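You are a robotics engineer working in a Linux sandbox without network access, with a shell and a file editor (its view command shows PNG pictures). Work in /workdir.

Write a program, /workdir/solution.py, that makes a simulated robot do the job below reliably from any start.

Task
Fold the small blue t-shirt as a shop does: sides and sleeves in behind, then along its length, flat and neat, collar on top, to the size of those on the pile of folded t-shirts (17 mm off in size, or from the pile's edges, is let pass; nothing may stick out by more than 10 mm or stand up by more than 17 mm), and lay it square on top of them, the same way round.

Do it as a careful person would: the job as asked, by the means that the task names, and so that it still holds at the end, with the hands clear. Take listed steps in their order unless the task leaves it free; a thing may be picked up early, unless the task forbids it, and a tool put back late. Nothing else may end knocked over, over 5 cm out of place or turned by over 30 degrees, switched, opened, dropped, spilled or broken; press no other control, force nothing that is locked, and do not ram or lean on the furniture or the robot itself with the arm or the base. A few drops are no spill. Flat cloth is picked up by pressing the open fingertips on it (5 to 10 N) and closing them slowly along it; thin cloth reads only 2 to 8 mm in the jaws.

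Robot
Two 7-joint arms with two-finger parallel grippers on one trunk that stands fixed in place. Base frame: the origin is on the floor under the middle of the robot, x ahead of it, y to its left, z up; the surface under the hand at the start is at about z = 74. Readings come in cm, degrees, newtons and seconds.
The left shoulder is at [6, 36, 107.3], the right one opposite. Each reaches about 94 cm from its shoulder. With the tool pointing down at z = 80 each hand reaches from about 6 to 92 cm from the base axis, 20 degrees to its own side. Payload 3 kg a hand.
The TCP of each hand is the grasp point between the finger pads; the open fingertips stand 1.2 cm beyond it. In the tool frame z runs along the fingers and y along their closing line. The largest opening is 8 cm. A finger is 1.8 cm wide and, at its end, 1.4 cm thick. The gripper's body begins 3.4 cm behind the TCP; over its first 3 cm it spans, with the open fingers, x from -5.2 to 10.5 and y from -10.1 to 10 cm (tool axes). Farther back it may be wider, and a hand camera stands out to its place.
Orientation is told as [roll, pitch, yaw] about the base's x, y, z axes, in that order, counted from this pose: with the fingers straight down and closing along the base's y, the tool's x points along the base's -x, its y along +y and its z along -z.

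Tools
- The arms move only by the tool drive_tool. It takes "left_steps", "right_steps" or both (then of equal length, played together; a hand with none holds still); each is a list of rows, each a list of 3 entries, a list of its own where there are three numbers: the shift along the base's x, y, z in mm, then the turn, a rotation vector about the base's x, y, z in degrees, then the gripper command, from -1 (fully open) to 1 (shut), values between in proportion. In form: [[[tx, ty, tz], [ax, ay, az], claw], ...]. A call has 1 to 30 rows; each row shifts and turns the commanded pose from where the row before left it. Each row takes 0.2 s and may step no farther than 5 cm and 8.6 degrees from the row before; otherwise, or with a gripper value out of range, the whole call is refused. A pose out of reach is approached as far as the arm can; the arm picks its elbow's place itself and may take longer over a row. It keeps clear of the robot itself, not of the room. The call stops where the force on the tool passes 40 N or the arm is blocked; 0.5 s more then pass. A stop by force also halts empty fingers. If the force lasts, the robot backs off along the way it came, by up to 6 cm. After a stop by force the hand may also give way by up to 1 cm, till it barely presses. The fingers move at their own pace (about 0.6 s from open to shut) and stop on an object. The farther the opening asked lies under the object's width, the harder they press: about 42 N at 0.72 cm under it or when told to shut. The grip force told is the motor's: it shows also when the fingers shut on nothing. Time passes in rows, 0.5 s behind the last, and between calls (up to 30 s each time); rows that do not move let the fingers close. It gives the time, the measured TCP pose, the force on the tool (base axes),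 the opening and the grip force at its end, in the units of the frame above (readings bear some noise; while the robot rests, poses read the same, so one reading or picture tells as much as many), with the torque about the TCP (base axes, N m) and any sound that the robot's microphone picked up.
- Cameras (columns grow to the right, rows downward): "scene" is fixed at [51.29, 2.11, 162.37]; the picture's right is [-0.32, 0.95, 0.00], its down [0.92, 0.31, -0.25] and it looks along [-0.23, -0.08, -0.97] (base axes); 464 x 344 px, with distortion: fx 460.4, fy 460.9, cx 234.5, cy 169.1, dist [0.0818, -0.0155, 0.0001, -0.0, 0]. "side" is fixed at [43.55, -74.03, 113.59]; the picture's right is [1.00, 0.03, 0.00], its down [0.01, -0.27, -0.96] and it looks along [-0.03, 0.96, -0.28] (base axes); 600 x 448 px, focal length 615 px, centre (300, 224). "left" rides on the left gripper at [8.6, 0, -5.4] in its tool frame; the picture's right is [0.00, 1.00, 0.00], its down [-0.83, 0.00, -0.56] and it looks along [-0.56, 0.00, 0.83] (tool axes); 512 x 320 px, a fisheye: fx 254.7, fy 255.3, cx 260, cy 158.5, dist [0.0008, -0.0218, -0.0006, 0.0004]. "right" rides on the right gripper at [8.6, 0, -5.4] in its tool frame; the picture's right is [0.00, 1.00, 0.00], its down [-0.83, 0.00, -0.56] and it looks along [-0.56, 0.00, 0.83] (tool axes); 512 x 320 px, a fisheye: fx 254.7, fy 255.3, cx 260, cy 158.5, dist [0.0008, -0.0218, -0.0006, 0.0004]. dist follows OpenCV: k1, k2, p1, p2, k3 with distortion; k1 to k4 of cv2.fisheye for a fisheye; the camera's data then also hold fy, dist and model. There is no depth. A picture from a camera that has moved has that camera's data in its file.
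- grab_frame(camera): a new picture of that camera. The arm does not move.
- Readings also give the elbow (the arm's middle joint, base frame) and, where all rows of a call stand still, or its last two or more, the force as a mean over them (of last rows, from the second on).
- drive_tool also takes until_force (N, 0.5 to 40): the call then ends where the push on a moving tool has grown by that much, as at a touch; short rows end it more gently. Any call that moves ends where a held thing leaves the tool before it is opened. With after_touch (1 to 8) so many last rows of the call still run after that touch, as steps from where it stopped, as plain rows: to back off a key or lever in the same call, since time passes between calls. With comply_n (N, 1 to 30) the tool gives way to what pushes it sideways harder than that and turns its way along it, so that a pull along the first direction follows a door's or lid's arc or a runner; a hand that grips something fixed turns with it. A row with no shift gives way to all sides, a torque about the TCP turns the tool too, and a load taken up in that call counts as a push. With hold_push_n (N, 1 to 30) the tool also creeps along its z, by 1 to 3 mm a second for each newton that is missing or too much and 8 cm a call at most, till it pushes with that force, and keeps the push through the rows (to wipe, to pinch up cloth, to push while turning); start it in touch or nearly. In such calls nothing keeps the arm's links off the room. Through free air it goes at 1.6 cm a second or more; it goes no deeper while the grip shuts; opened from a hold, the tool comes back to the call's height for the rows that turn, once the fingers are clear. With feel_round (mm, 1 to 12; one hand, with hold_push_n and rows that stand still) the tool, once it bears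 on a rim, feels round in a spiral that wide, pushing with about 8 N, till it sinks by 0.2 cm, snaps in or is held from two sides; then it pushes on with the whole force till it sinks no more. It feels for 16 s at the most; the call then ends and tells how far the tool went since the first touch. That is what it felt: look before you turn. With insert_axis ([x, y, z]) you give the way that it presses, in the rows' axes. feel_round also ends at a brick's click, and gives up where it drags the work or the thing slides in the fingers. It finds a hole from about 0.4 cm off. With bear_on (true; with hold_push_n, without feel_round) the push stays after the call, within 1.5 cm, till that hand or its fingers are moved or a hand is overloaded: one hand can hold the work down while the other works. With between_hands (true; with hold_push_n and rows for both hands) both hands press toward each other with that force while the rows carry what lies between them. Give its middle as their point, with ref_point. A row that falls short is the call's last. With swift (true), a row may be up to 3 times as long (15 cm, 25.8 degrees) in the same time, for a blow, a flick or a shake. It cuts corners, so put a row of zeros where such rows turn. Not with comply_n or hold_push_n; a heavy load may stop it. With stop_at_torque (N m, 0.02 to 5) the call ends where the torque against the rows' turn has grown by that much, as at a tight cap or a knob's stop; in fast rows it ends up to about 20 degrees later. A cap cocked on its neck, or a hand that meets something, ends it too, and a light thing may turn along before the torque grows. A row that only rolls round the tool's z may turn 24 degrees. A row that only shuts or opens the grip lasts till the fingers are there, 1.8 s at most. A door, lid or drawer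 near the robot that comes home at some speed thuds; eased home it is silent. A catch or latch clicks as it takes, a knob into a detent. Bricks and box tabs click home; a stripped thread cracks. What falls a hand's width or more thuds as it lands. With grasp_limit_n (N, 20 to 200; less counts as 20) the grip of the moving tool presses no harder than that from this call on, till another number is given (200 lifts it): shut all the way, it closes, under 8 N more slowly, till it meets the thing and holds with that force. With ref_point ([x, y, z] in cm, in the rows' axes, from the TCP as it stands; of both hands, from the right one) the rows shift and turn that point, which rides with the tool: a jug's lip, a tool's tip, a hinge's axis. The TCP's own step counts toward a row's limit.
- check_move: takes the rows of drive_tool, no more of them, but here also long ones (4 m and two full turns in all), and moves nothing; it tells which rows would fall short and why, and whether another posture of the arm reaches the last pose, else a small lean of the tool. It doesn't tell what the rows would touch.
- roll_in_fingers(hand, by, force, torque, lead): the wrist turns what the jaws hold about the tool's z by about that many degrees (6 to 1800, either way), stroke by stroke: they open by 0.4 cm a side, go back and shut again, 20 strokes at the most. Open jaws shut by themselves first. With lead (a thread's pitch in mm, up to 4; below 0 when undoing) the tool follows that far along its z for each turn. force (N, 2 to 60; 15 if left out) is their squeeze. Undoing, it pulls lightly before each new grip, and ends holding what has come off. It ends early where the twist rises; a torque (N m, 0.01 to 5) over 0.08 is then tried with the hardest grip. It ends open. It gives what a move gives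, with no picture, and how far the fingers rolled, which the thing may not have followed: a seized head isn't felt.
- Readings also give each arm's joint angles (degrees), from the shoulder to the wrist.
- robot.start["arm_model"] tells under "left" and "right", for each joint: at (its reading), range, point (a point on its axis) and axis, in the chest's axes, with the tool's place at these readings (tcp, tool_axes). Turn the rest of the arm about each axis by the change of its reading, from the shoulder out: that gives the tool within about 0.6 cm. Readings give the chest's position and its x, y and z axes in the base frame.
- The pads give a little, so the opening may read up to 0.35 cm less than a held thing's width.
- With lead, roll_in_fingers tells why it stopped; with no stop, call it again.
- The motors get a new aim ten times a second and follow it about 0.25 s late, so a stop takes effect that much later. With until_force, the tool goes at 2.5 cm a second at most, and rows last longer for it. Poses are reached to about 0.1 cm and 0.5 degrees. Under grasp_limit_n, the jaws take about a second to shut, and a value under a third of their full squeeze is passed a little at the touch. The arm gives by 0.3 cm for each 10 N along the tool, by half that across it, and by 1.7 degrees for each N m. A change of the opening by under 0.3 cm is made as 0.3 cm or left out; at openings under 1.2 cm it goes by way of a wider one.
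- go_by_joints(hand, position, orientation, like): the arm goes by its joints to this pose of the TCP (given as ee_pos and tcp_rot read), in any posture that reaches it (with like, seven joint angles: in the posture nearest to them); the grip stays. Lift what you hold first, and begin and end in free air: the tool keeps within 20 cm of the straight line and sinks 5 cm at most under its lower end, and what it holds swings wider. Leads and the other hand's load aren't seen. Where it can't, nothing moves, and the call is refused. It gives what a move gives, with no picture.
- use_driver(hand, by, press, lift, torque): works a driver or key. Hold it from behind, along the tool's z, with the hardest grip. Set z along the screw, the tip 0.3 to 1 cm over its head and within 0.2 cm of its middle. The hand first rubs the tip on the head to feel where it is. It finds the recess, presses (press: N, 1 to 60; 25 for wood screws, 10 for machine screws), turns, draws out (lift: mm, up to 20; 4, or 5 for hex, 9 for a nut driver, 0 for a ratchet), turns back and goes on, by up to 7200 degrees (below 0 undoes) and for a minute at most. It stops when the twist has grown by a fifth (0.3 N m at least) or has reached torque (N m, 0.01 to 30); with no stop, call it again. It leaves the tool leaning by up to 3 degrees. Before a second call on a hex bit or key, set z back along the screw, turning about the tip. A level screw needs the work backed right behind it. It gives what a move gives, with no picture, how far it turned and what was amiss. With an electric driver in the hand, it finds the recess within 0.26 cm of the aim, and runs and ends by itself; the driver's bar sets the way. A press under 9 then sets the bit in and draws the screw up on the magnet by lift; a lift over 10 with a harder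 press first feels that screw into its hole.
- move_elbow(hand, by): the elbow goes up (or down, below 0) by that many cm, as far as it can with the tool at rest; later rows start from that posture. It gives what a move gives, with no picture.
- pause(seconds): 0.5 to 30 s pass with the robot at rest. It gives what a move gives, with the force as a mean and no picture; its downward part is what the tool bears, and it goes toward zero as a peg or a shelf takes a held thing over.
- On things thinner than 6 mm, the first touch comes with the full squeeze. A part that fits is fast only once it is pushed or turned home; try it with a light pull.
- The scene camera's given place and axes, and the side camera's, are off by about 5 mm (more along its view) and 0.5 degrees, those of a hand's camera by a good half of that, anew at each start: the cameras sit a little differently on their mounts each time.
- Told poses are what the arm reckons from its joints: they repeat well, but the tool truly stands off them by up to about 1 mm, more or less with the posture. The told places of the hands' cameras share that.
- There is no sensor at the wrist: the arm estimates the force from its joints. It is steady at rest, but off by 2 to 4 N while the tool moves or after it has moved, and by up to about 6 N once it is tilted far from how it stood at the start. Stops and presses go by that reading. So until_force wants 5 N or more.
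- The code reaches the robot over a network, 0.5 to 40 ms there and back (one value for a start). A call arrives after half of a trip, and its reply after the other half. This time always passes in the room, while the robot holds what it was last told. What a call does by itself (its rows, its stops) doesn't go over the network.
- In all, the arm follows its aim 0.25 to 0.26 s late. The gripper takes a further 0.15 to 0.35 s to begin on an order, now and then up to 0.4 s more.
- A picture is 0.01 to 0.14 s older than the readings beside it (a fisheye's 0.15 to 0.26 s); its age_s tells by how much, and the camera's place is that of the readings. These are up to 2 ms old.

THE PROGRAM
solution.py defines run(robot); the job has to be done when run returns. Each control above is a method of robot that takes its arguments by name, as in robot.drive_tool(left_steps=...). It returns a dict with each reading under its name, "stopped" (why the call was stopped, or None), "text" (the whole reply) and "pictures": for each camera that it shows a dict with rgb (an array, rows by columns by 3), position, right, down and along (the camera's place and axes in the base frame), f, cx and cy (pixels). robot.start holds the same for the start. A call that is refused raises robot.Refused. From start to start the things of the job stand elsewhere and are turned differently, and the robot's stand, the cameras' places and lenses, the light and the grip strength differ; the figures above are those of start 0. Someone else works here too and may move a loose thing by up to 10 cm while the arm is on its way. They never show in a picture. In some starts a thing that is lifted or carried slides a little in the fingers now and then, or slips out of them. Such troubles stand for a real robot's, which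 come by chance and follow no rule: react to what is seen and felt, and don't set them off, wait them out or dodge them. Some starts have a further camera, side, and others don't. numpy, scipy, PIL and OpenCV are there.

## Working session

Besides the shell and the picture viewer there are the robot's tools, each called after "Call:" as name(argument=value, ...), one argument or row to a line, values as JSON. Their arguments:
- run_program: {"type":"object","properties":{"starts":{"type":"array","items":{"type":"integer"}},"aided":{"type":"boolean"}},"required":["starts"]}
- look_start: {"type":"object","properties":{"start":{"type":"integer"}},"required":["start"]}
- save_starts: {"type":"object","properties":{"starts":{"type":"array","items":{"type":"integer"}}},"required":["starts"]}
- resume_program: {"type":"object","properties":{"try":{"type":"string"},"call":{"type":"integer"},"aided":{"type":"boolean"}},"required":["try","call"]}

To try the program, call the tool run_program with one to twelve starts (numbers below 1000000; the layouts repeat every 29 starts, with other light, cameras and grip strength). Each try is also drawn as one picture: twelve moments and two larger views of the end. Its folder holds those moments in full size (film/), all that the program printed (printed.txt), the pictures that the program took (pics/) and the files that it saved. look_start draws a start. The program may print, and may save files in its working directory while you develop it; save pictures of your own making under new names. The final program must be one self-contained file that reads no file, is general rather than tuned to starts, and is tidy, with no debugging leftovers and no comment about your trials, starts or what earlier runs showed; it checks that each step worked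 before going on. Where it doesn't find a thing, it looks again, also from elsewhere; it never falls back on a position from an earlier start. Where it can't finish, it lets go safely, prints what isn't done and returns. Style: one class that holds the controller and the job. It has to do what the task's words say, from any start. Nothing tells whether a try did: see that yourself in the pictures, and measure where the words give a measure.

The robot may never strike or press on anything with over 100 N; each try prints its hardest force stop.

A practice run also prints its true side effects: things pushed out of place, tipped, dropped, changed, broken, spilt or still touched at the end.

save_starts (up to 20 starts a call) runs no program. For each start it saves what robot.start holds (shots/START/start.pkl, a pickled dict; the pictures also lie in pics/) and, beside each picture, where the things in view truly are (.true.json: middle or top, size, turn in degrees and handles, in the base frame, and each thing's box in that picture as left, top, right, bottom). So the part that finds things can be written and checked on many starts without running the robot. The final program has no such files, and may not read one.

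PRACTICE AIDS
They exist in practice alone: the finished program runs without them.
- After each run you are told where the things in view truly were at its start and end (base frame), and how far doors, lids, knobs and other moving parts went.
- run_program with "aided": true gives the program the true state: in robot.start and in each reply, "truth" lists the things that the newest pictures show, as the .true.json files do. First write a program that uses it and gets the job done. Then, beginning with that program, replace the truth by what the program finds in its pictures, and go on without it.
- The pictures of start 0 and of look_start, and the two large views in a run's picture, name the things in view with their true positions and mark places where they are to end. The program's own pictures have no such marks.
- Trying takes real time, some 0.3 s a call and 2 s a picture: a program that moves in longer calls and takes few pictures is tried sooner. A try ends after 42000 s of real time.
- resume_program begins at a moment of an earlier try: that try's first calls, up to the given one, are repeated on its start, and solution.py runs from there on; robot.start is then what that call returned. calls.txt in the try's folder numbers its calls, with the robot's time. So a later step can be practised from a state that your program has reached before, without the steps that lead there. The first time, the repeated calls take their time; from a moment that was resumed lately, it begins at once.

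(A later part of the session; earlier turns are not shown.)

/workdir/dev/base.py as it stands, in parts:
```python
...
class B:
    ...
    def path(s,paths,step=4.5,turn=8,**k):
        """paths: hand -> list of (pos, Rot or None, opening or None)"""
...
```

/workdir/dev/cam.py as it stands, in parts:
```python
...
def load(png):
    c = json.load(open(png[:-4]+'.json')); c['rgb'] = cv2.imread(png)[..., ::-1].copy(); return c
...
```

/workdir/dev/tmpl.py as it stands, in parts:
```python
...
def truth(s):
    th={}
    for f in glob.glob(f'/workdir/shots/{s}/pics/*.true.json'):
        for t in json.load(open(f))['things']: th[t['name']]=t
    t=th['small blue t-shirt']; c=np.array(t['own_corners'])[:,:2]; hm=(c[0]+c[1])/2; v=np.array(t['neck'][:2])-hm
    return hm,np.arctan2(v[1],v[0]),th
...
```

```bash
cd /workdir; cat dev/tail.py dev/var.py dev/om.py dev/mont.py dev/cam.py dev/tmpl.py dev/t1.py; ls runs/007_start265; nproc; free -g
```

```text
import os, pickle, time
START = int(os.getcwd().split('start')[-1]) if 'start' in os.getcwd() else 0
np.set_printoptions(precision=2, suppress=True)
def log(*a):
    with open('log.txt', 'a') as f: print(*[round(float(x), 2) if isinstance(x, (float, np.floating)) else np.array(x) if isinstance(x, list) and x and isinstance(x[0], (float, np.floating)) else x for x in a], file=f)
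class Dev(ShirtFolder):
    n = 0
    def snap(self, tag, *cams):
        out = []
        for c in cams:
            try: r = self.robot.grab_frame(camera=c)
            except Exception: continue
            p = r['pictures'][c]; out.append(p); self.truth = r.get('truth')
            pickle.dump(p, open(f'{self.n:02d}{tag}_{c}.pkl', 'wb')); cv2.imwrite(f'{self.n:02d}{tag}_{c}.png', p['rgb'][..., ::-1])
        self.n += 1
        return out
    def look(self, *cams):
        out = self.snap('look', *cams)
        for t in self.truth or []:
            if 'blue t' in t['name']: log('  truth', t['own_corners'], t['neck'], t['top_z'], t['corners'])
        return out
    def drive(self, rows, **o):
        super().drive(rows, **o); s = self.state
        log('  t=%.1f' % s['t'], s['stopped'] or '', *['|%s %s err%s F%s o%.2f g%.0f' % (h[0], s[h+'_ee_pos'], self.place_of(h)-self.aim[h][0], s[h+'_contact_force'], s[h+'_opening'], s[h+'_grasp_force']) for h in rows])
        log('    J', *['%s %s' % (s[h+'_elbow'], s[h+'_joint angles']) for h in rows])
    def pinch(self, grips, *a, **k):
        r = super().pinch(grips, *a, **k); self.snap('pinch', *grips); log('pinch', [(self.state[h+'_opening'], self.state[h+'_grasp_force']) for h in grips]); return r
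    def let_go(self, onward, *a, **k):
        self.snap('over', *onward); r = super().let_go(onward, *a, **k); self.snap('open', *onward); return r
    def note(self, *t):
        log(*t)
        if t[0] in ('hang', 'laid'): self.snap(t[0], 'right', 'left', 'side')
def run(robot):
    d = Dev(robot); d.__dict__.update(VARIANTS[START // 29 % len(VARIANTS)]); log(VARIANTS[START // 29 % len(VARIANTS)])
    d.run(); d.snap('end', 'side', 'scene')
VARIANTS=[{},
 dict(SLEEVE=(34.0,25.9,30,3.2),END_BITE=3.8,CARRY_BITE=2.6),
 dict(SLEEVE=(34.2,25.9,0,3.4),END_INSET=1.2,CARRY_BITE=4.0,CLOSE_ROWS=6),
 dict(SLEEVE=(34.6,24.9,45,3.2),END_INSET=2.5,CARRY_BITE=3.2,CARRY_LEAN=15),
 dict(SLEEVE=(34.0,25.9,15,2.8),TWIST=2.5,END_BITE=2.8,CARRY_BITE=3.2,CARRY_LEAN=42,CLOSE_ROWS=3)]
import sys,pickle,glob,os; sys.path.insert(0,'/workdir/dev')
from cam import *
def om(files,xr,yr,res,cols,z=74.8,out='/tmp/m.png'):
    ims=[]
    for f in files:
        im=grid(ortho(pickle.load(open(f,'rb')),z,xr,yr,res),xr,yr,res)
        im=np.clip(im*(150/np.percentile(im[...,2],85)),0,255).astype('u1')
        cv2.putText(im,f.split('start')[-1][:-4],(3,im.shape[0]-5),0,0.45,(255,255,0)); ims.append(im)
    while len(ims)%cols: ims.append(0*ims[0])
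    save(out,np.vstack([np.hstack(ims[i:i+cols]) for i in range(0,len(ims),cols)]))
import sys,glob,os
from PIL import Image, ImageDraw
def mont(files,out='/tmp/m.png',cols=3,w=600):
    ims=[Image.open(f).convert('RGB') for f in files]
    ims=[im.resize((w,int(im.height*w/im.width)),Image.LANCZOS) for im in ims]
    rows=[ims[i:i+cols] for i in range(0,len(ims),cols)]
    W=Image.new('RGB',(cols*w,sum(max(i.height for i in r) for r in rows))); y=0;k=0
    for r in rows:
        for j,im in enumerate(r):
            ImageDraw.Draw(im).text((3,3),os.path.basename(files[k]),fill='yellow');k+=1
            W.paste(im,(j*w,y))
        y+=max(i.height for i in r)
    W.save(out)
if __name__=='__main__':
    mont(sys.argv[3:],cols=int(sys.argv[1]),w=int(sys.argv[2]))
import numpy as np, cv2, json, pickle
def project(cam, P):
    d = P - np.asarray(cam['position'], float)
    x, y, z = d @ np.asarray(cam['right']), d @ np.asarray(cam['down']), d @ np.asarray(cam['along'])
    k = cam.get('dist'); m = cam.get('model')
    if m == 'fisheye':
        r = np.hypot(x, y) + 1e-9; th = np.arctan2(r, z); t2 = th*th
        s = th*(1+t2*(k[0]+t2*(k[1]+t2*(k[2]+t2*k[3]))))/r
        a, b = x*s, y*s; ok = th < 1.08
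    else:
        ok = z > 1; z = np.maximum(z, 1); a, b = x/z, y/z
        ok &= a*a+b*b < 0.8
        if k is not None:
            r2 = a*a+b*b; s = 1+r2*(k[0]+r2*(k[1]+r2*k[4]))
            a, b = a*s+2*k[2]*a*b+k[3]*(r2+2*a*a), b*s+k[2]*(r2+2*b*b)+2*k[3]*a*b
    return cam['f']*a+cam['cx'], cam.get('fy', cam['f'])*b+cam['cy'], ok
def ortho(cam, z=74.2, xr=(15,95), yr=(-75,55), res=0.1):
    xs = np.arange(xr[1], xr[0], -res); ys = np.arange(yr[1], yr[0], -res)
    X, Y = np.meshgrid(xs, ys, indexing='ij')
    u, v, ok = project(cam, np.stack([X, Y, np.full_like(X, z)], -1))
    u[~ok] = -10
    return cv2.remap(cam['rgb'], u.astype('f4'), v.astype('f4'), cv2.INTER_CUBIC)
def load(png):
    c = json.load(open(png[:-4]+'.json')); c['rgb'] = cv2.imread(png)[..., ::-1].copy(); return c
def grid(im, xr, yr, res, step=5):
    im = im.copy()
    for x in range(int(np.ceil(xr[0]/step))*step, int(xr[1])+1, step):
        r = int(round((xr[1]-x)/res)); cv2.line(im, (0, r), (12, r), (255,255,255), 1); cv2.putText(im, str(x), (14, r+4), 0, 0.35, (255,255,255))
        for y in range(int(np.ceil(yr[0]/step))*step, int(yr[1])+1, step):
            cv2.circle(im, (int(round((yr[1]-y)/res)), r), 1, (255,255,255), -1)
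    for y in range(int(np.ceil(yr[0]/step))*step, int(yr[1])+1, step):
        c = int(round((yr[1]-y)/res)); cv2.putText(im, str(y), (c-8, 12), 0, 0.35, (255,255,255))
    return im
def save(p, im): cv2.imwrite(p, im[..., ::-1])
from cam import *
import glob
def truth(s):
    th={}
    for f in glob.glob(f'/workdir/shots/{s}/pics/*.true.json'):
        for t in json.load(open(f))['things']: th[t['name']]=t
    t=th['small blue t-shirt']; c=np.array(t['own_corners'])[:,:2]; hm=(c[0]+c[1])/2; v=np.array(t['neck'][:2])-hm
    return hm,np.arctan2(v[1],v[0]),th
if __name__=='__main__':
    res=0.05
    L,W=np.meshgrid(np.arange(48,-3,-res),np.arange(29,-29,-res),indexing='ij')
    acc=0;cnt=0; racc=0;rcnt=0
    L2,W2=np.meshgrid(np.arange(15,-15,-res),np.arange(14,-14,-res),indexing='ij')
    for s in range(29):
        hm,a,th=truth(s); d=pickle.load(open(f'/workdir/shots/{s}/start.pkl','rb'))
        P=np.stack([hm[0]+L*np.cos(a)-W*np.sin(a),hm[1]+L*np.sin(a)+W*np.cos(a),0*L+74.2],-1)
        for c in ('left','right','scene'):
            p=d['pictures'][c]; u,v,ok=project(p,P); u[~ok]=-10
            im=cv2.remap(p['rgb'],u.astype('f4'),v.astype('f4'),cv2.INTER_LINEAR).astype(float)
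            b=(im[...,2]-im[...,0])/(im.sum(-1)+10)
            good=cv2.morphologyEx((abs(b)>0.13).astype('u1'),cv2.MORPH_CLOSE,np.ones((15,15),'u1'))>0
            acc=acc+good*(b>0); cnt=cnt+good
        r=th['folded red t-shirt']; a=np.radians(r['yaw']+90); hm=r['centre']
        P=np.stack([hm[0]+L2*np.cos(a)-W2*np.sin(a),hm[1]+L2*np.sin(a)+W2*np.cos(a),0*L2+77.6],-1)
        for c in ('right','scene'):
            p=d['pictures'][c]; u,v,ok=project(p,P); u[~ok]=-10
            im=cv2.remap(p['rgb'],u.astype('f4'),v.astype('f4'),cv2.INTER_LINEAR).astype(float)
            red=(im[...,0]>1.55*im[...,1])&(im[...,2]>0.68*im[...,1])
            if red.sum()*res*res>360: racc=racc+im; rcnt+=1
    m=acc/np.maximum(cnt,1); m=(m+m[:,::-1])/2
    cs=max(cv2.findContours((m>0.5).astype('u1'),cv2.RETR_EXTERNAL,cv2.CHAIN_APPROX_NONE)[0],key=len)
    ap=cv2.approxPolyDP(cs,2.0,True)[:,0]
    print([(round(48-r*res,2),round(29-c*res,2)) for c,r in ap.tolist() if 29-c*res>-1], rcnt)
    A=np.dstack([m*255]*3).astype('u1'); B=grid((racc/rcnt).astype('u1'),(-15,15),(-14,14),res)
    A=cv2.resize(A,None,fx=600/A.shape[0],fy=600/A.shape[0]); save('/tmp/m.png',np.hstack([A,B]))
import sys; sys.path[:0]=['/workdir','/workdir/dev']
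import importlib,time,src
from tmpl import *
np.set_printoptions(precision=2,suppress=True)
class R: pass
E=[]
for s in range(29):
    r=R(); r.start=pickle.load(open(f'/workdir/shots/{s}/start.pkl','rb')); hm,a,th=truth(s)
    f=src.ShirtFolder(r); t=time.process_time(); P=r.start['pictures']
    views=[f.top_view(p,'blue',74.2) for p in P.values()]; sh=f.shape(); fr=f.search(views,sh); t1=time.process_time()-t
    f2,m=f.fit(f.edges([P['left'],P['right']],'blue',74.2),sh,fr)
    T=np.r_[hm,np.degrees(a)]; pl=f.find_pile(P['right'],77.3); rr=th['folded red t-shirt']
    E.append(np.r_[f2-T,m])
E=np.array(E); print(E.mean(0),E.std(0),abs(E).max(0),E[:,3].min())
00look_left.pkl
00look_left.png
00look_right.pkl
00look_right.png
01look_left.pkl
01look_left.png
01look_right.pkl
01look_right.png
02pinch_left.pkl
02pinch_left.png
02pinch_right.pkl
02pinch_right.png
03over_left.pkl
03over_left.png
03over_right.pkl
03over_right.png
04open_left.pkl
04open_left.png
04open_right.pkl
04open_right.png
05look_left.pkl
05look_left.png
05look_right.pkl
05look_right.png
06look_left.pkl
06look_left.png
06look_right.pkl
06look_right.png
07pinch_left.pkl
07pinch_left.png
07pinch_right.pkl
07pinch_right.png
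08over_left.pkl
08over_left.png
08over_right.pkl
08over_right.png
09open_left.pkl
09open_left.png
09open_right.pkl
09open_right.png
10look_left.pkl
10look_left.png
10look_right.pkl
10look_right.png
11look_left.pkl
11look_left.png
11look_right.pkl
11look_right.png
12pinch_left.pkl
12pinch_left.png
12pinch_right.pkl
12pinch_right.png
13over_left.pkl
13over_left.png
13over_right.pkl
13over_right.png
14open_left.pkl
14open_left.png
14open_right.pkl
14open_right.png
15look_right.pkl
15look_right.png
16pinch_right.pkl
16pinch_right.png
17hang_left.pkl
17hang_left.png
17hang_right.pkl
17hang_right.png
17hang_side.pkl
17hang_side.png
18hang_left.pkl
18hang_left.png
18hang_right.pkl
18hang_right.png
18hang_side.pkl
18hang_side.png
19laid_left.pkl
19laid_left.png
19laid_right.pkl
19laid_right.png
19laid_side.pkl
19laid_side.png
20look_right.pkl
20look_right.png
21end_scene.pkl
21end_scene.png
21end_side.pkl
21end_side.png
calls.txt
film
film.png
log.txt
pics
printed.txt
solution.py
2
               total        used        free      shared  buff/cache   available
Mem:               3           0           3           0           0           3
Swap:              0           0           0
```

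```bash
cd /workdir; cat runs/007_start149/log.txt | cut -c1-260; cat runs/007_start149/printed.txt | tail -20
```

```text
{}
  t=1.9  |l [43.61, 15.91, 107.26] err[-0.03  0.04  0.06] F[3.8, 0.1, 0.0] o3.99 g0 |r [46.98, -42.0, 110.05] err[-0.02  0.    0.05] F[0.9, 1.2, 0.1] o3.99 g0
    J [6.41, 34.69, 139.91] [17.5, -13.2, 8.0, 130.8, 6.8, 75.5, 17.8] [5.22, -36.8, 139.9] [-1.1, -15.9, -6.0, 129.3, -3.1, 80.5, -5.8]
  truth [[30.7, -12.9, 74.2], [31.9, 20.4, 74.2], [66.8, 27.8, 74.3], [65.0, -22.7, 74.3]] [74.7  2.2 74.2] 74.8 [[65.0, -22.7, 74.3], [66.8, 27.8, 74.3], [31.9, 20.4, 74.2], [30.7, -12.9, 74.2]]
survey [31.3   3.62 -1.48] 0.91 [ 50.59 -43.33  -9.46] 21.54 17.89
  t=4.5  |r [64.39, -21.92, 85.17] err[ 0.06  0.01 -0.03] F[0.2, 0.9, 0.4] o3.20 g0 |l [32.6, -11.82, 85.2] err[-0.1  0.1  0. ] F[3.1, 0.6, -2.2] o3.00 g0
    J [27.39, -31.88, 131.71] [9.5, 27.1, 3.7, 116.0, 2.3, 37.3, -2.7] [18.88, 21.48, 133.6] [39.5, 22.5, 21.2, 125.4, -15.5, 37.3, 70.6]
  truth [[30.7, -12.9, 74.2], [31.9, 20.4, 74.2], [66.8, 27.8, 74.3], [65.0, -22.7, 74.3]] [74.7  2.2 74.2] 74.8 [[65.0, -22.7, 74.3], [66.8, 27.8, 74.3], [31.9, 20.4, 74.2], [30.7, -12.9, 74.2]]
close look [31.52  3.85 -1.99] 1.0
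  t=5.8  |r [64.38, -21.98, 75.89] err[ 0.06  0.01 -0.01] F[1.4, 0.9, 1.3] o3.20 g0 |l [32.75, -11.72, 75.84] err[-0.03 -0.02 -0.06] F[0.3, 0.4, -1.1] o3.00 g0
    J [31.7, -31.11, 126.79] [9.7, 38.7, 3.4, 113.7, 2.1, 27.7, -2.6] [22.21, 17.29, 128.71] [44.2, 34.9, 14.9, 122.8, -22.8, 27.5, 75.3]
  t=7.8  |r [64.13, -20.38, 75.42] err[0.17 0.05 0.21] F[1.4, -0.4, 7.0] o0.23 g29 |l [32.79, -10.35, 75.43] err[-0.04 -0.15  0.21] F[2.5, -1.5, 8.2] o0.33 g11
    J [31.9, -30.41, 126.4] [11.2, 39.5, 3.4, 113.3, 2.0, 27.1, -1.0] [22.3, 17.68, 128.9] [43.6, 34.3, 14.3, 125.3, -23.3, 25.2, 75.2]
pinch [(0.23, 28.7), (0.33, 11.1)]
  t=11.2  |r [64.96, 6.72, 76.59] err[ 0.06  0.08 -0.01] F[-0.4, 0.5, 0.5] o0.23 g29 |l [33.02, -1.32, 76.23] err[-0.12  0.09 -0.07] F[3.1, 0.5, -1.0] o0.33 g10
    J [30.6, -17.59, 118.3] [37.1, 55.7, -1.6, 78.8, 1.7, 45.2, 51.6] [21.79, 21.98, 132.21] [36.6, 25.9, 13.2, 141.5, -23.8, 14.4, 69.6]
  t=13.4  |r [66.34, 11.45, 83.57] err[-0.02  0.02 -0.03] F[1.0, 1.3, 0.6] o3.04 g0 |l [33.14, 3.68, 83.11] err[-0.17  0.09 -0.19] F[1.5, 1.7, 0.7] o3.04 g0
    J [30.2, -16.61, 117.61] [39.2, 57.0, -1.5, 65.1, 1.4, 57.7, 54.4] [16.3, 27.79, 137.19] [23.8, 9.6, 23.9, 151.8, -11.7, 19.7, 56.4]
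  t=16.0  |l [44.07, 22.5, 105.0] err[-0.1   0.08 -0.2 ] F[0.8, 1.5, -1.4] o4.03 g0 |r [42.84, -15.53, 105.12] err[-0.01  0.02 -0.08] F[-0.3, 0.4, 1.0] o4.03 g0
    J [5.01, 34.59, 139.9] [7.0, -15.9, 10.2, 136.7, 6.8, 72.3, 11.6] [6.67, -35.8, 140.0] [27.4, -13.4, -1.0, 134.6, 6.8, 71.0, 25.4]
  truth [[31.5, 1.4, 75.2], [31.9, 19.9, 74.2], [66.9, 27.2, 74.2], [65.5, 9.2, 75.0]] [74.5  1.6 74.2] 75.8 [[74.3, -5.7, 74.4], [66.9, 27.2, 74.2], [31.9, 19.9, 74.2], [30.9, -4.3, 74.2]]
first side [31.4   3.1  -2.01] 0.96 [-8.21  0.  ]
  t=18.6  |l [65.95, 26.57, 85.15] err[ 0.03 -0.03 -0.05] F[1.8, 0.4, 0.9] o3.23 g0 |r [33.7, 18.57, 85.2] err[-0.04  0.04  0.  ] F[0.1, 1.3, 1.0] o3.04 g0
    J [28.12, 34.29, 131.29] [1.9, 28.2, 6.7, 114.5, -0.1, 37.9, -9.3] [18.39, -16.8, 130.59] [53.6, 30.0, 10.2, 111.0, -9.6, 42.7, 71.8]
  truth [[31.5, 1.4, 75.2], [31.9, 19.9, 74.2], [66.9, 27.2, 74.2], [65.5, 9.2, 75.0]] [74.5  1.6 74.2] 75.8 [[74.3, -5.7, 74.4], [66.9, 27.2, 74.2], [31.9, 19.9, 74.2], [30.9, -4.3, 74.2]]
close look [31.61  3.31 -2.51] 0.94
  t=19.9  |l [66.31, 26.5, 75.75] err[-0.03  0.   -0.15] F[1.2, 0.2, -0.3] o3.23 g0 |r [34.1, 18.78, 75.83] err[ 0.01  0.07 -0.07] F[0.2, 1.1, 0.2] o3.04 g0
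    J [32.59, 33.9, 126.1] [2.7, 40.3, 5.7, 111.1, -1.3, 29.1, -9.3] [20.59, -13.11, 125.5] [55.1, 41.6, 7.9, 107.7, -11.7, 34.4, 73.5]
  t=22.4  |l [65.93, 24.99, 75.41] err[0.08 0.02 0.21] F[1.9, 2.7, 9.6] o0.26 g24 |r [34.05, 17.41, 75.42] err[0.03 0.2  0.21] F[0.2, 3.2, 6.3] o0.26 g29
    J [32.72, 33.31, 125.9] [3.8, 40.6, 6.0, 111.3, -1.1, 28.6, -8.1] [20.61, -13.61, 126.0] [54.6, 40.5, 7.6, 110.7, -12.0, 32.1, 73.4]
pinch [(0.26, 24.3), (0.26, 28.6)]
  t=25.8  |l [64.57, -2.08, 76.78] err[-0.1   0.01 -0.22] F[3.0, 2.0, 0.4] o0.23 g24 |r [33.67, 8.43, 76.24] err[ 0.03  0.01 -0.06] F[0.5, 1.7, 1.7] o0.26 g29
    J [31.1, 20.22, 121.1] [31.9, 50.4, 1.3, 88.7, -1.0, 40.5, 45.7] [20.41, -17.91, 130.3] [48.8, 30.6, 7.8, 130.1, -11.5, 20.0, 68.9]
  t=28.1  |l [65.62, -6.99, 83.75] err[-0.13 -0.01 -0.25] F[3.0, -0.5, -1.8] o3.04 g0 |r [33.47, 3.48, 83.31] err[0.05 0.05 0.01] F[0.1, 1.5, 0.2] o2.94 g0
    J [30.01, 19.19, 121.69] [34.6, 49.3, 1.4, 78.9, -1.0, 51.5, 48.7] [16.81, -23.89, 135.59] [42.7, 15.3, 11.5, 140.9, -7.3, 24.4, 62.9]
  t=30.6  |l [44.39, 21.69, 104.94] err[-0.04 -0.07 -0.26] F[1.8, -2.4, -1.1] o4.03 g0 |r [42.82, -16.22, 105.14] err[ 0.06 -0.02 -0.06] F[0.4, 1.5, 0.2] o3.96 g0
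    J [5.98, 36.0, 139.98] [19.0, -14.6, -0.3, 135.9, 4.0, 71.9, 14.6] [6.3, -35.7, 140.0] [24.1, -13.9, 1.3, 135.1, 7.3, 71.3, 24.5]
  truth [[31.3, 1.3, 75.1], [31.6, 6.1, 75.8], [65.1, -4.6, 75.6], [65.3, 9.4, 75.2]] [74.4  1.8 74.2] 76.1 [[74.2, -5.5, 74.3], [74.6, 9.9, 74.5], [31.6, 12.3, 75.4], [30.8, -4.4, 74.2]]
  t=33.5  |l [46.12, 15.68, 96.98] err[-0.05 -0.   -0.22] F[2.2, 2.1, -1.2] o4.03 g0 |r [45.08, -10.22, 97.06] err[ 0.05  0.07 -0.14] F[0.0, 1.4, 1.1] o3.96 g0
    J [9.4, 34.5, 139.7] [29.0, -8.0, -2.2, 144.3, -0.4, 43.9, -65.8] [10.4, -32.99, 139.5] [32.2, -5.3, 1.3, 141.1, 0.0, 44.1, -54.5]
  truth [[31.3, 1.3, 75.1], [31.6, 6.1, 75.8], [65.1, -4.6, 75.6], [65.3, 9.4, 75.2]] [74.4  1.8 74.2] 76.1 [[74.2, -5.5, 74.3], [74.6, 9.9, 74.5], [31.6, 12.3, 75.4], [30.8, -4.4, 74.2]]
strip [31.    4.74 -3.04] 0.69 [18.28 18.02]
  t=35.4  |l [32.53, 12.0, 79.92] err[-0.11 -0.01 -0.28] F[0.8, 1.4, 0.1] o3.23 g0 |r [32.0, -2.61, 80.08] err[ 0.14  0.04 -0.12] F[0.8, 0.6, 0.7] o3.14 g0
    J [16.2, 27.89, 137.21] [38.3, 8.9, 0.5, 163.3, -17.4, 5.6, -37.1] [16.7, -24.3, 135.78] [44.8, 14.5, 5.1, 151.5, -16.2, 12.8, -21.5]
  t=36.4  |l [32.59, 12.12, 76.15] err[-0.05  0.11 -0.25] F[2.2, -0.5, -0.6] o3.23 g0 |r [32.0, -2.54, 76.3] err[ 0.14  0.11 -0.1 ] F[-0.1, 1.6, 1.7] o3.14 g0
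    J [19.3, 24.3, 134.8] [44.4, 18.2, -6.6, 160.8, -22.1, -1.4, -33.0] [18.88, -21.38, 133.48] [48.2, 21.9, 0.9, 149.4, -20.2, 7.4, -17.9]
  t=39.1  |l [34.24, 11.94, 75.59] err[0.   0.02 0.21] F[0.7, 0.6, 6.1] o0.36 g29 |r [33.61, -2.67, 75.79] err[0.15 0.07 0.21] F[1.0, 1.4, 3.6] o0.33 g29
    J [20.5, 24.21, 134.12] [41.5, 20.2, -5.2, 158.2, -22.4, -1.1, -34.4] [19.77, -21.29, 133.02] [46.3, 23.6, 1.1, 147.5, -20.3, 7.6, -19.7]
pinch [(0.36, 29.4), (0.33, 28.7)]
  t=43.0  |l [72.09, 10.01, 77.19] err[ 0.01  0.1  -0.01] F[2.1, 0.0, -0.6] o0.36 g28 |r [71.52, -4.7, 77.37] err[0.22 0.05 0.17] F[0.3, 1.3, 2.2] o0.30 g29
    J [36.49, 32.51, 118.51] [-0.8, 56.8, 28.1, 83.6, -32.3, 47.9, -54.7] [34.32, -24.5, 118.9] [20.2, 54.7, 6.9, 79.8, -7.9, 45.9, -57.3]
  t=45.5  |l [77.13, 9.77, 84.19] err[ 0.06  0.12 -0.01] F[3.3, 0.0, -0.2] o2.97 g0 |r [76.48, -4.96, 84.21] err[0.18 0.05 0.01] F[0.1, 1.0, -0.2] o3.00 g0
    J [37.7, 34.62, 115.09] [-8.7, 66.2, 48.6, 66.6, -48.3, 66.9, -53.3] [34.91, -24.8, 117.5] [19.2, 57.3, 7.3, 63.8, -7.1, 59.4, -60.2]
  t=47.8  |l [57.62, 35.35, 100.11] err[-0.04 -0.02 -0.09] F[1.6, -0.4, -0.4] o2.97 g0 |r [58.94, 0.29, 97.24] err[0.14 0.03 0.04] F[0.6, 0.2, 0.3] o3.99 g0
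    J [14.7, 49.1, 135.91] [-88.0, 25.7, 92.5, 128.6, -31.1, 56.8, -70.1] [22.99, -26.71, 133.59] [23.8, 22.1, 11.9, 104.0, -5.7, 54.5, -48.9]
  truth [[75.9, -0.6, 75.7], [75.7, 5.2, 74.3], [65.1, -4.5, 75.2], [65.4, 9.4, 75.0]] [74.3  1.7 74.2] 77.7 [[74.9, -6.2, 75.7], [75.8, 9.7, 75.0], [54.7, 11.1, 74.9], [54.2, -5.6, 75.2]]
packet [31.02  5.21 -3.5 ] [18.5  17.23] 23.05 22.43
  t=49.2  |r [55.38, 3.83, 81.34] err[0.1  0.11 0.14] F[-0.2, 2.4, 1.2] o3.20 g0
    J [26.81, -21.9, 128.2] [31.7, 35.7, 7.5, 109.3, -12.0, 33.7, -39.1]
  t=50.1  |r [55.41, 3.89, 76.94] err[0.13 0.17 0.14] F[-0.2, 1.2, 0.6] o3.20 g0
    J [28.3, -20.79, 125.67] [32.3, 41.2, 6.7, 107.5, -13.2, 30.0, -38.3]
  t=52.1  |r [57.09, 3.81, 76.06] err[0.21 0.18 0.21] F[-1.6, 1.6, 5.0] o0.36 g29
    J [29.18, -20.71, 124.39] [31.5, 43.9, 6.6, 104.1, -13.2, 30.5, -39.4]
pinch [(0.36, 29.1)]
  t=54.7  |r [69.0, 3.0, 103.14] err[ 0.14  0.11 -0.06] F[0.6, 2.0, 0.2] o0.33 g29
    J [29.19, -23.8, 126.79] [24.2, 39.0, 11.3, 67.9, -7.3, 73.7, -51.3]
hang
  t=60.2  |r [64.93, -45.78, 103.16] err[ 0.08 -0.07 -0.04] F[1.1, 2.2, 0.7] o0.33 g29
    J [19.98, -36.41, 136.79] [10.7, 11.3, -21.3, 110.9, 5.1, 58.7, 86.2]
hang
  t=65.6  |r [40.67, -41.69, 80.28] err[ 0.08 -0.02 -0.  ] F[-0.2, 0.0, 3.0] o0.33 g29
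    J [13.79, -10.5, 126.22] [89.8, 48.1, -68.6, 162.7, 149.4, 36.4, -10.4]
laid
  t=67.2  |r [38.45, -41.36, 80.93] err[0. 0. 0.] F[-1.2, 1.0, 2.5] o2.41 g0
    J [11.58, -10.81, 127.3] [95.0, 46.0, -71.3, 166.6, 150.7, 35.6, -11.0]
  truth [[61.5, -41.7, 78.7], [55.8, -51.1, 78.6], [61.0, -40.9, 80.6], [59.4, -49.2, 78.7]] [ 61.8 -44.8  78.4] 83.8 [[60.7, -52.6, 79.1], [64.4, -40.7, 81.1], [46.6, -34.8, 79.2], [41.2, -47.2, 79.5]]
```

```bash
cd /workdir; rm -f /tmp/m.png; F=""; for s in 149 207 265; do for t in 17hang_side 18hang_side 19laid_side 21end_side; do F="$F runs/007_start$s/$t.png"; done; done; ls $F; python3 dev/mont.py 4 480 $(ls $F 2>/dev/null | sort)
```

```text
runs/007_start149/17hang_side.png
runs/007_start149/18hang_side.png
runs/007_start149/19laid_side.png
runs/007_start149/21end_side.png
runs/007_start207/17hang_side.png
runs/007_start207/18hang_side.png
runs/007_start207/19laid_side.png
runs/007_start207/21end_side.png
runs/007_start265/17hang_side.png
runs/007_start265/18hang_side.png
runs/007_start265/19laid_side.png
runs/007_start265/21end_side.png
```

View /tmp/m.png

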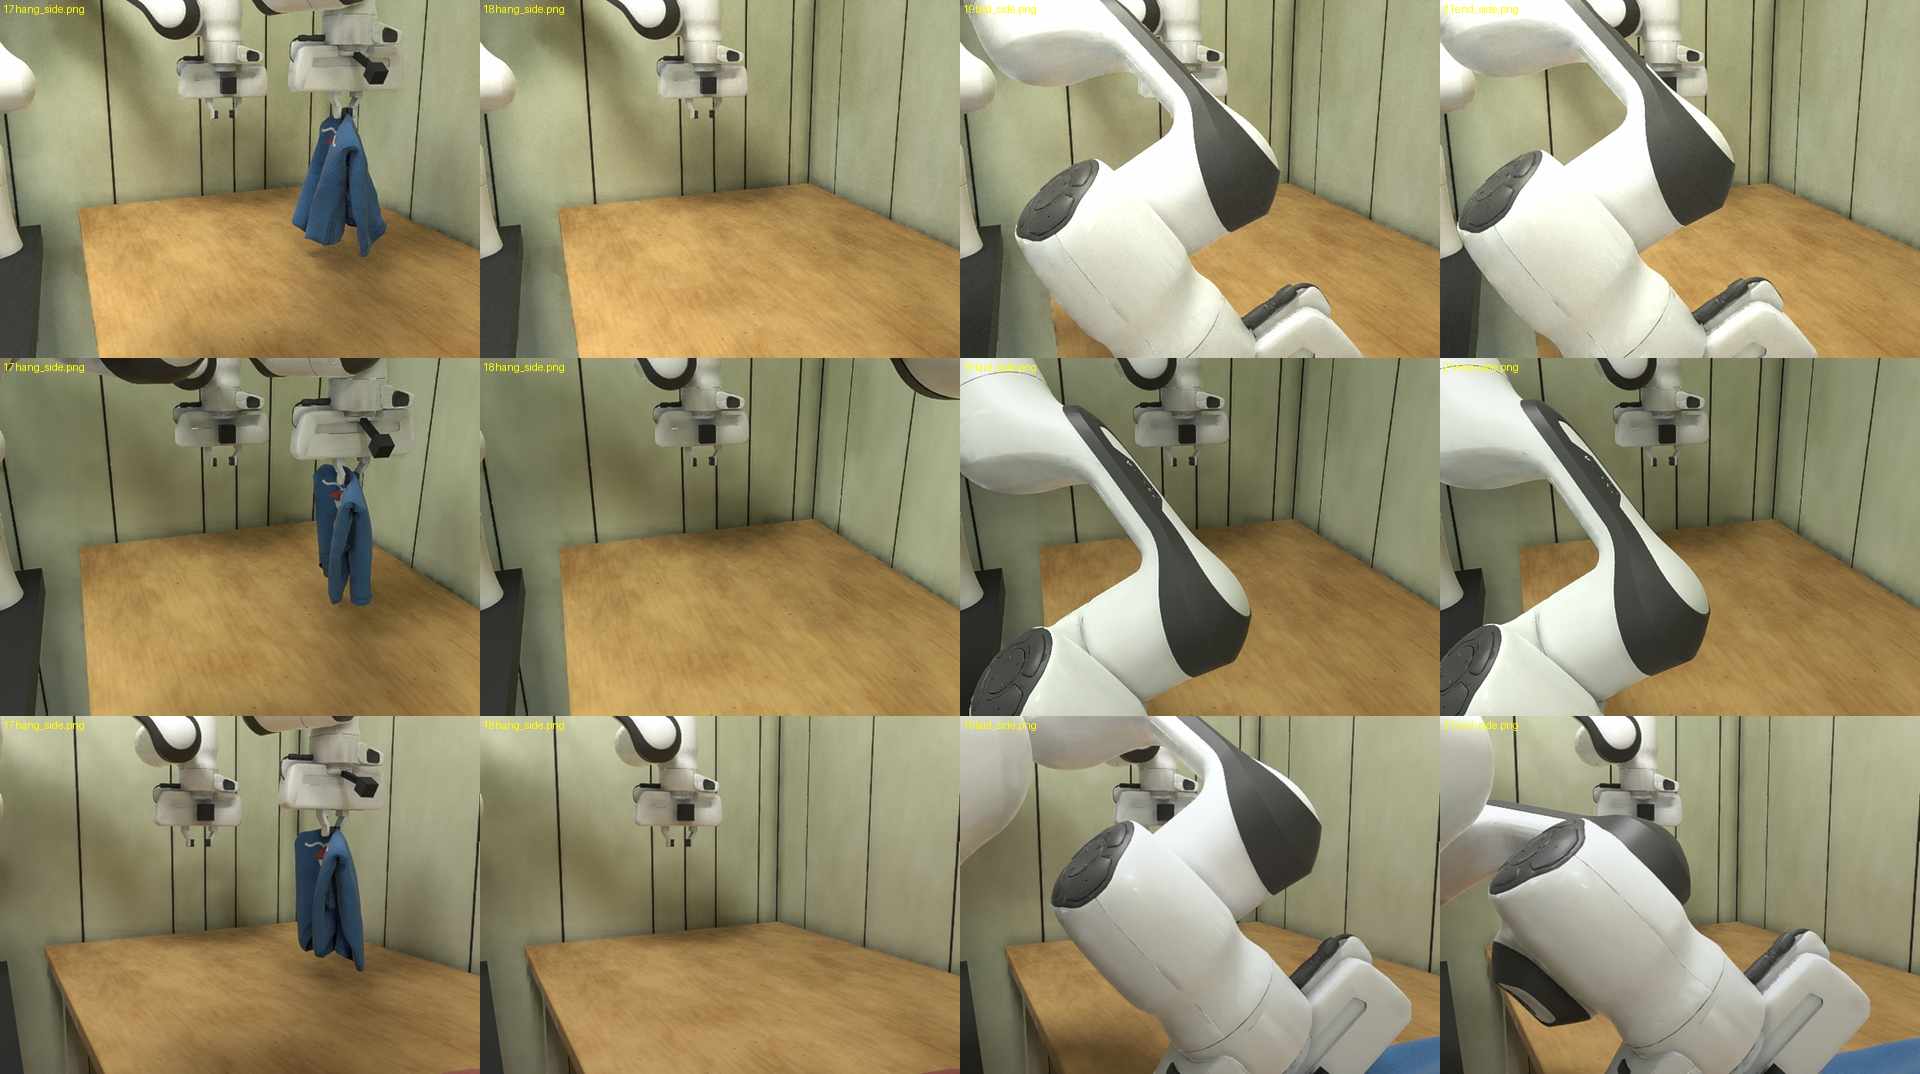

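```bash
cd /workdir; tail -8 runs/007_start207/log.txt | cut -c1-260;  tail -8 runs/007_start265/log.txt | cut -c1-260; tail -3 runs/007_start149/calls.txt | cut -c1-400; ls runs/007_start149/film; rm -f /tmp/m.png; F=""; for s in 149 207 265; do for t in 15look_right 16pinch_right 19laid_right 21end_scene; do F="$F runs/007_start$s/$t.png"; done; done; python3 dev/mont.py 4 480 $F
```

```text
    J [19.51, -36.81, 137.0] [6.7, 10.1, -16.7, 112.0, 3.3, 58.4, 87.4]
hang
  t=69.5  |r [40.18, -41.61, 80.29] err[0.09 0.12 0.01] F[2.7, 0.2, 2.3] o0.42 g41
    J [13.52, -10.7, 126.51] [90.4, 47.5, -69.0, 163.5, 149.5, 36.5, -10.8]
laid
  t=71.0  |r [38.42, -41.35, 80.7] err[0. 0. 0.] F[1.6, -0.6, 1.6] o2.40 g0
    J [11.79, -10.8, 127.3] [94.5, 46.1, -70.7, 166.5, 150.9, 36.0, -11.5]
  truth [[60.6, -43.8, 78.6], [56.6, -50.5, 79.1], [51.6, -39.2, 79.7], [47.4, -51.3, 80.4]] [ 58.2 -48.9  78.3] 83.0 [[57.8, -54.4, 78.9], [61.1, -40.5, 78.9], [42.9, -34.0, 81.7], [37.3, -48.3, 80.1]]
    J [19.8, -36.0, 136.9] [14.6, 10.9, -24.7, 111.7, 5.2, 58.6, 86.0]
hang
  t=67.1  |r [40.19, -41.55, 80.08] err[ 0.04  0.04 -0.11] F[2.8, -0.4, -1.7] o0.37 g33
    J [13.59, -10.5, 126.31] [90.0, 47.6, -67.5, 165.0, 162.6, 40.4, -21.6]
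laid
  t=69.6  |r [38.22, -41.19, 80.6] err[0. 0. 0.] F[1.1, -0.7, -2.5] o2.38 g0
    J [-1.79, -4.32, 108.49] [115.6, 79.3, -54.6, 171.6, 163.3, 51.4, 22.4]
  truth [[60.2, -38.3, 78.3], [59.1, -50.5, 78.7], [54.2, -37.8, 80.5], [50.7, -50.1, 79.9]] [ 60.4 -45.3  78.3] 82.7 [[59.0, -53.0, 79.7], [62.2, -38.2, 81.1], [43.4, -33.2, 80.4], [38.8, -48.9, 80.6]]
69 67.2 s grab_frame
70 67.2 s grab_frame
71 67.3 s grab_frame
00_0s.png
01_6s.png
02_11s.png
03_19s.png
04_26s.png
05_33s.png
06_46s.png
07_52s.png
08_60s.png
09_66s.png
10_67s.png
11_67s.png
```

View /tmp/m.png

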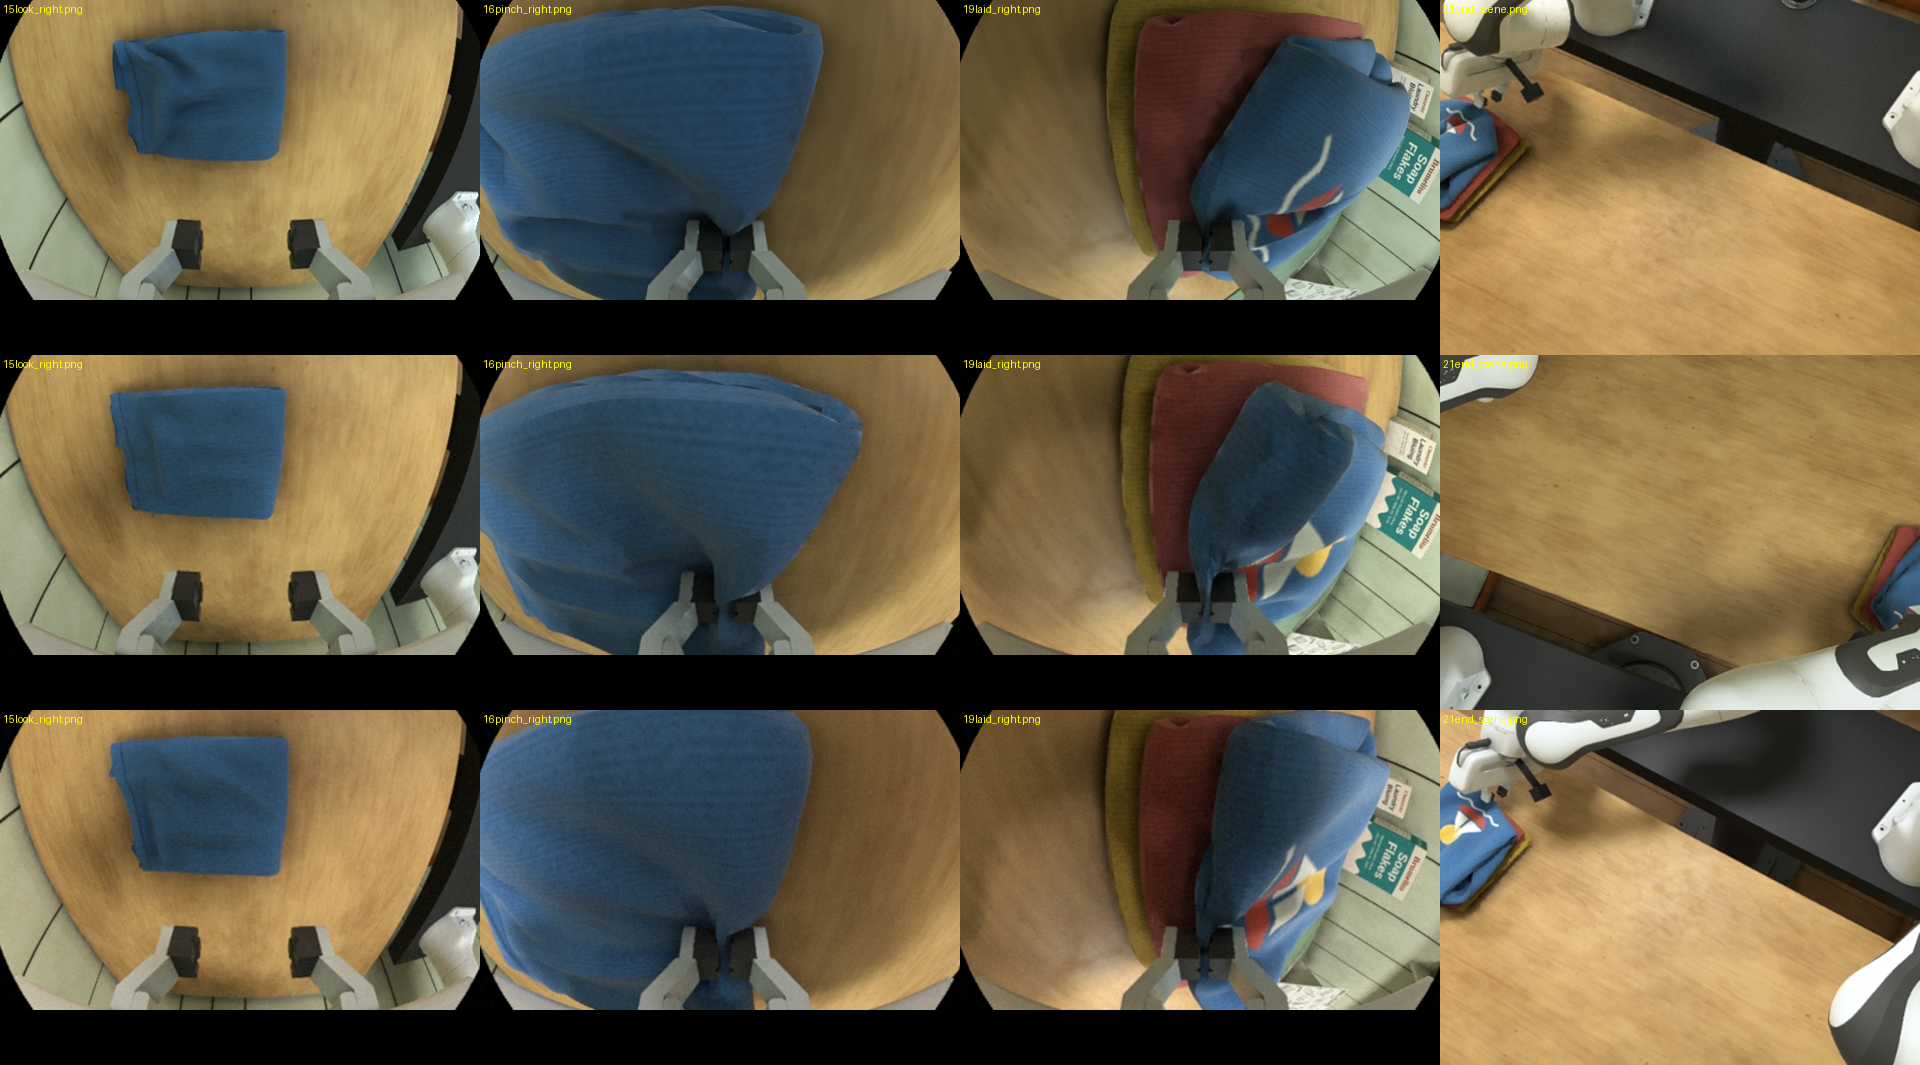

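```bash
cd /workdir
python3 - <<'E'
import sys; sys.path.insert(0,'dev')
from tmpl import *
for s in range(29):
    hm,a,th=truth(s); r=th['folded red t-shirt']; c=np.array(r['centre'][:2]); b=np.radians(r['yaw']+90)
    u=np.array([np.cos(b),np.sin(b)]); v=np.array([-u[1],u[0]])
    d=pickle.load(open(f'shots/{s}/start.pkl','rb')); sh=np.array([6,36])
    nl=c-10*u+8*v; fl=c+10*u+8*v
    print(s,'shirt %5.1f %5.1f %4.0f'%(*hm,np.degrees(a)),' pile %5.1f %5.1f %4.0f'%(*c,(np.degrees(b)+180)%360-180),' nl %.0f fl %.0f'%(np.linalg.norm(nl-sh),np.linalg.norm(fl-sh)), d['chest position'], [ (k,np.round(t['centre'][:2])) for k,t in th.items() if 'shirt' not in k and 'centre' in t][:1] if s<3 else '')
E
rm -f /tmp/m.png; F=""; for s in 149 207 265; do for t in 17hang_right 17hang_left 18hang_right 20look_right; do F="$F runs/007_start$s/$t.png"; done; done; python3 dev/mont.py 4 480 $F
```

```text
0 shirt  27.4   2.9  -10  pile  37.5 -51.8   -5  nl 82 fl 91 [-0.01, 0.02, 107.29] []
1 shirt  29.9  15.8   -2  pile  42.2 -36.5  -29  nl 68 fl 86 [0.01, 0.0, 107.31] []
2 shirt  27.6 -10.0   -2  pile  53.0 -50.2  -13  nl 86 fl 100 [-0.0, 0.0, 107.3] []
3 shirt  30.4  15.4   -8  pile  42.9 -31.1  -24  nl 64 fl 81 [-0.0, 0.0, 107.3] 
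4 shirt  31.3   3.7   -2  pile  50.8 -43.1  -10  nl 78 fl 92 [0.0, -0.0, 107.31] 
5 shirt  32.8  10.6    3  pile  51.0 -31.2   18  nl 71 fl 77 [0.01, -0.01, 107.31] 
6 shirt  30.4  12.5  -14  pile  53.9 -33.4   28  nl 76 fl 78 [0.01, 0.01, 107.29] 
7 shirt  37.5  12.6   12  pile  59.4 -35.4  -31  nl 77 fl 96 [0.02, 0.01, 107.29] 
8 shirt  34.4  -1.3   -2  pile  54.1 -39.0   26  nl 80 fl 83 [-0.01, -0.0, 107.3] 
9 shirt  25.6  -8.6    7  pile  44.1 -41.2   -5  nl 74 fl 85 [-0.01, 0.01, 107.29] 
10 shirt  29.1   8.6    2  pile  40.0 -41.6   -1  nl 74 fl 83 [-0.0, -0.01, 107.3] 
11 shirt  29.8  17.6  -16  pile  49.8 -40.1  -21  nl 75 fl 91 [-0.0, 0.01, 107.3] 
12 shirt  25.9   7.9   12  pile  50.1 -36.8   11  nl 74 fl 82 [0.01, -0.0, 107.29] 
13 shirt  27.3  20.3   -8  pile  38.6 -29.9   11  nl 64 fl 69 [0.02, -0.0, 107.3] 
14 shirt  32.7  -5.0   -1  pile  46.3 -40.3  -11  nl 74 fl 87 [0.0, -0.01, 107.31] 
15 shirt  33.9  -1.8    7  pile  44.4 -49.2   28  nl 87 fl 85 [0.0, 0.01, 107.28] 
16 shirt  26.4  -3.0   -8  pile  48.4 -56.6   -1  nl 90 fl 100 [-0.0, -0.01, 107.31] 
17 shirt  26.2  -5.5    2  pile  45.8 -50.6  -23  nl 83 fl 98 [-0.01, -0.0, 107.28] 
18 shirt  34.0   8.3    0  pile  59.5 -39.7  -14  nl 80 fl 96 [-0.0, 0.01, 107.3] 
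19 shirt  37.3   5.7   -1  pile  62.0 -37.5    6  nl 80 fl 92 [-0.01, -0.02, 107.29] 
20 shirt  24.2   1.2    0  pile  39.1 -43.6   -7  nl 74 fl 85 [-0.02, 0.01, 107.3] 
21 shirt  32.8   9.7  -13  pile  55.3 -45.4   12  nl 85 fl 92 [0.01, -0.0, 107.29] 
22 shirt  33.0   4.6   -4  pile  48.0 -40.6   16  nl 78 fl 83 [-0.0, -0.01, 107.31] 
23 shirt  23.2  -7.2    2  pile  52.7 -48.4   15  nl 87 fl 92 [0.01, -0.01, 107.3] 
24 shirt  20.1   6.7    0  pile  51.4 -38.6   34  nl 80 fl 79 [-0.0, -0.02, 107.31] 
25 shirt  31.7   7.9  -21  pile  51.5 -50.7    6  nl 87 fl 95 [0.01, -0.0, 107.29] 
26 shirt  35.4   1.3   -1  pile  57.0 -43.8   -2  nl 83 fl 95 [0.01, -0.0, 107.29] 
27 shirt  36.0  14.2    3  pile  61.4 -34.7    2  nl 78 fl 90 [-0.0, 0.0, 107.28] 
28 shirt  23.9  -3.6    7  pile  45.5 -37.0   -1  nl 71 fl 82 [-0.01, -0.01, 107.29] 
```

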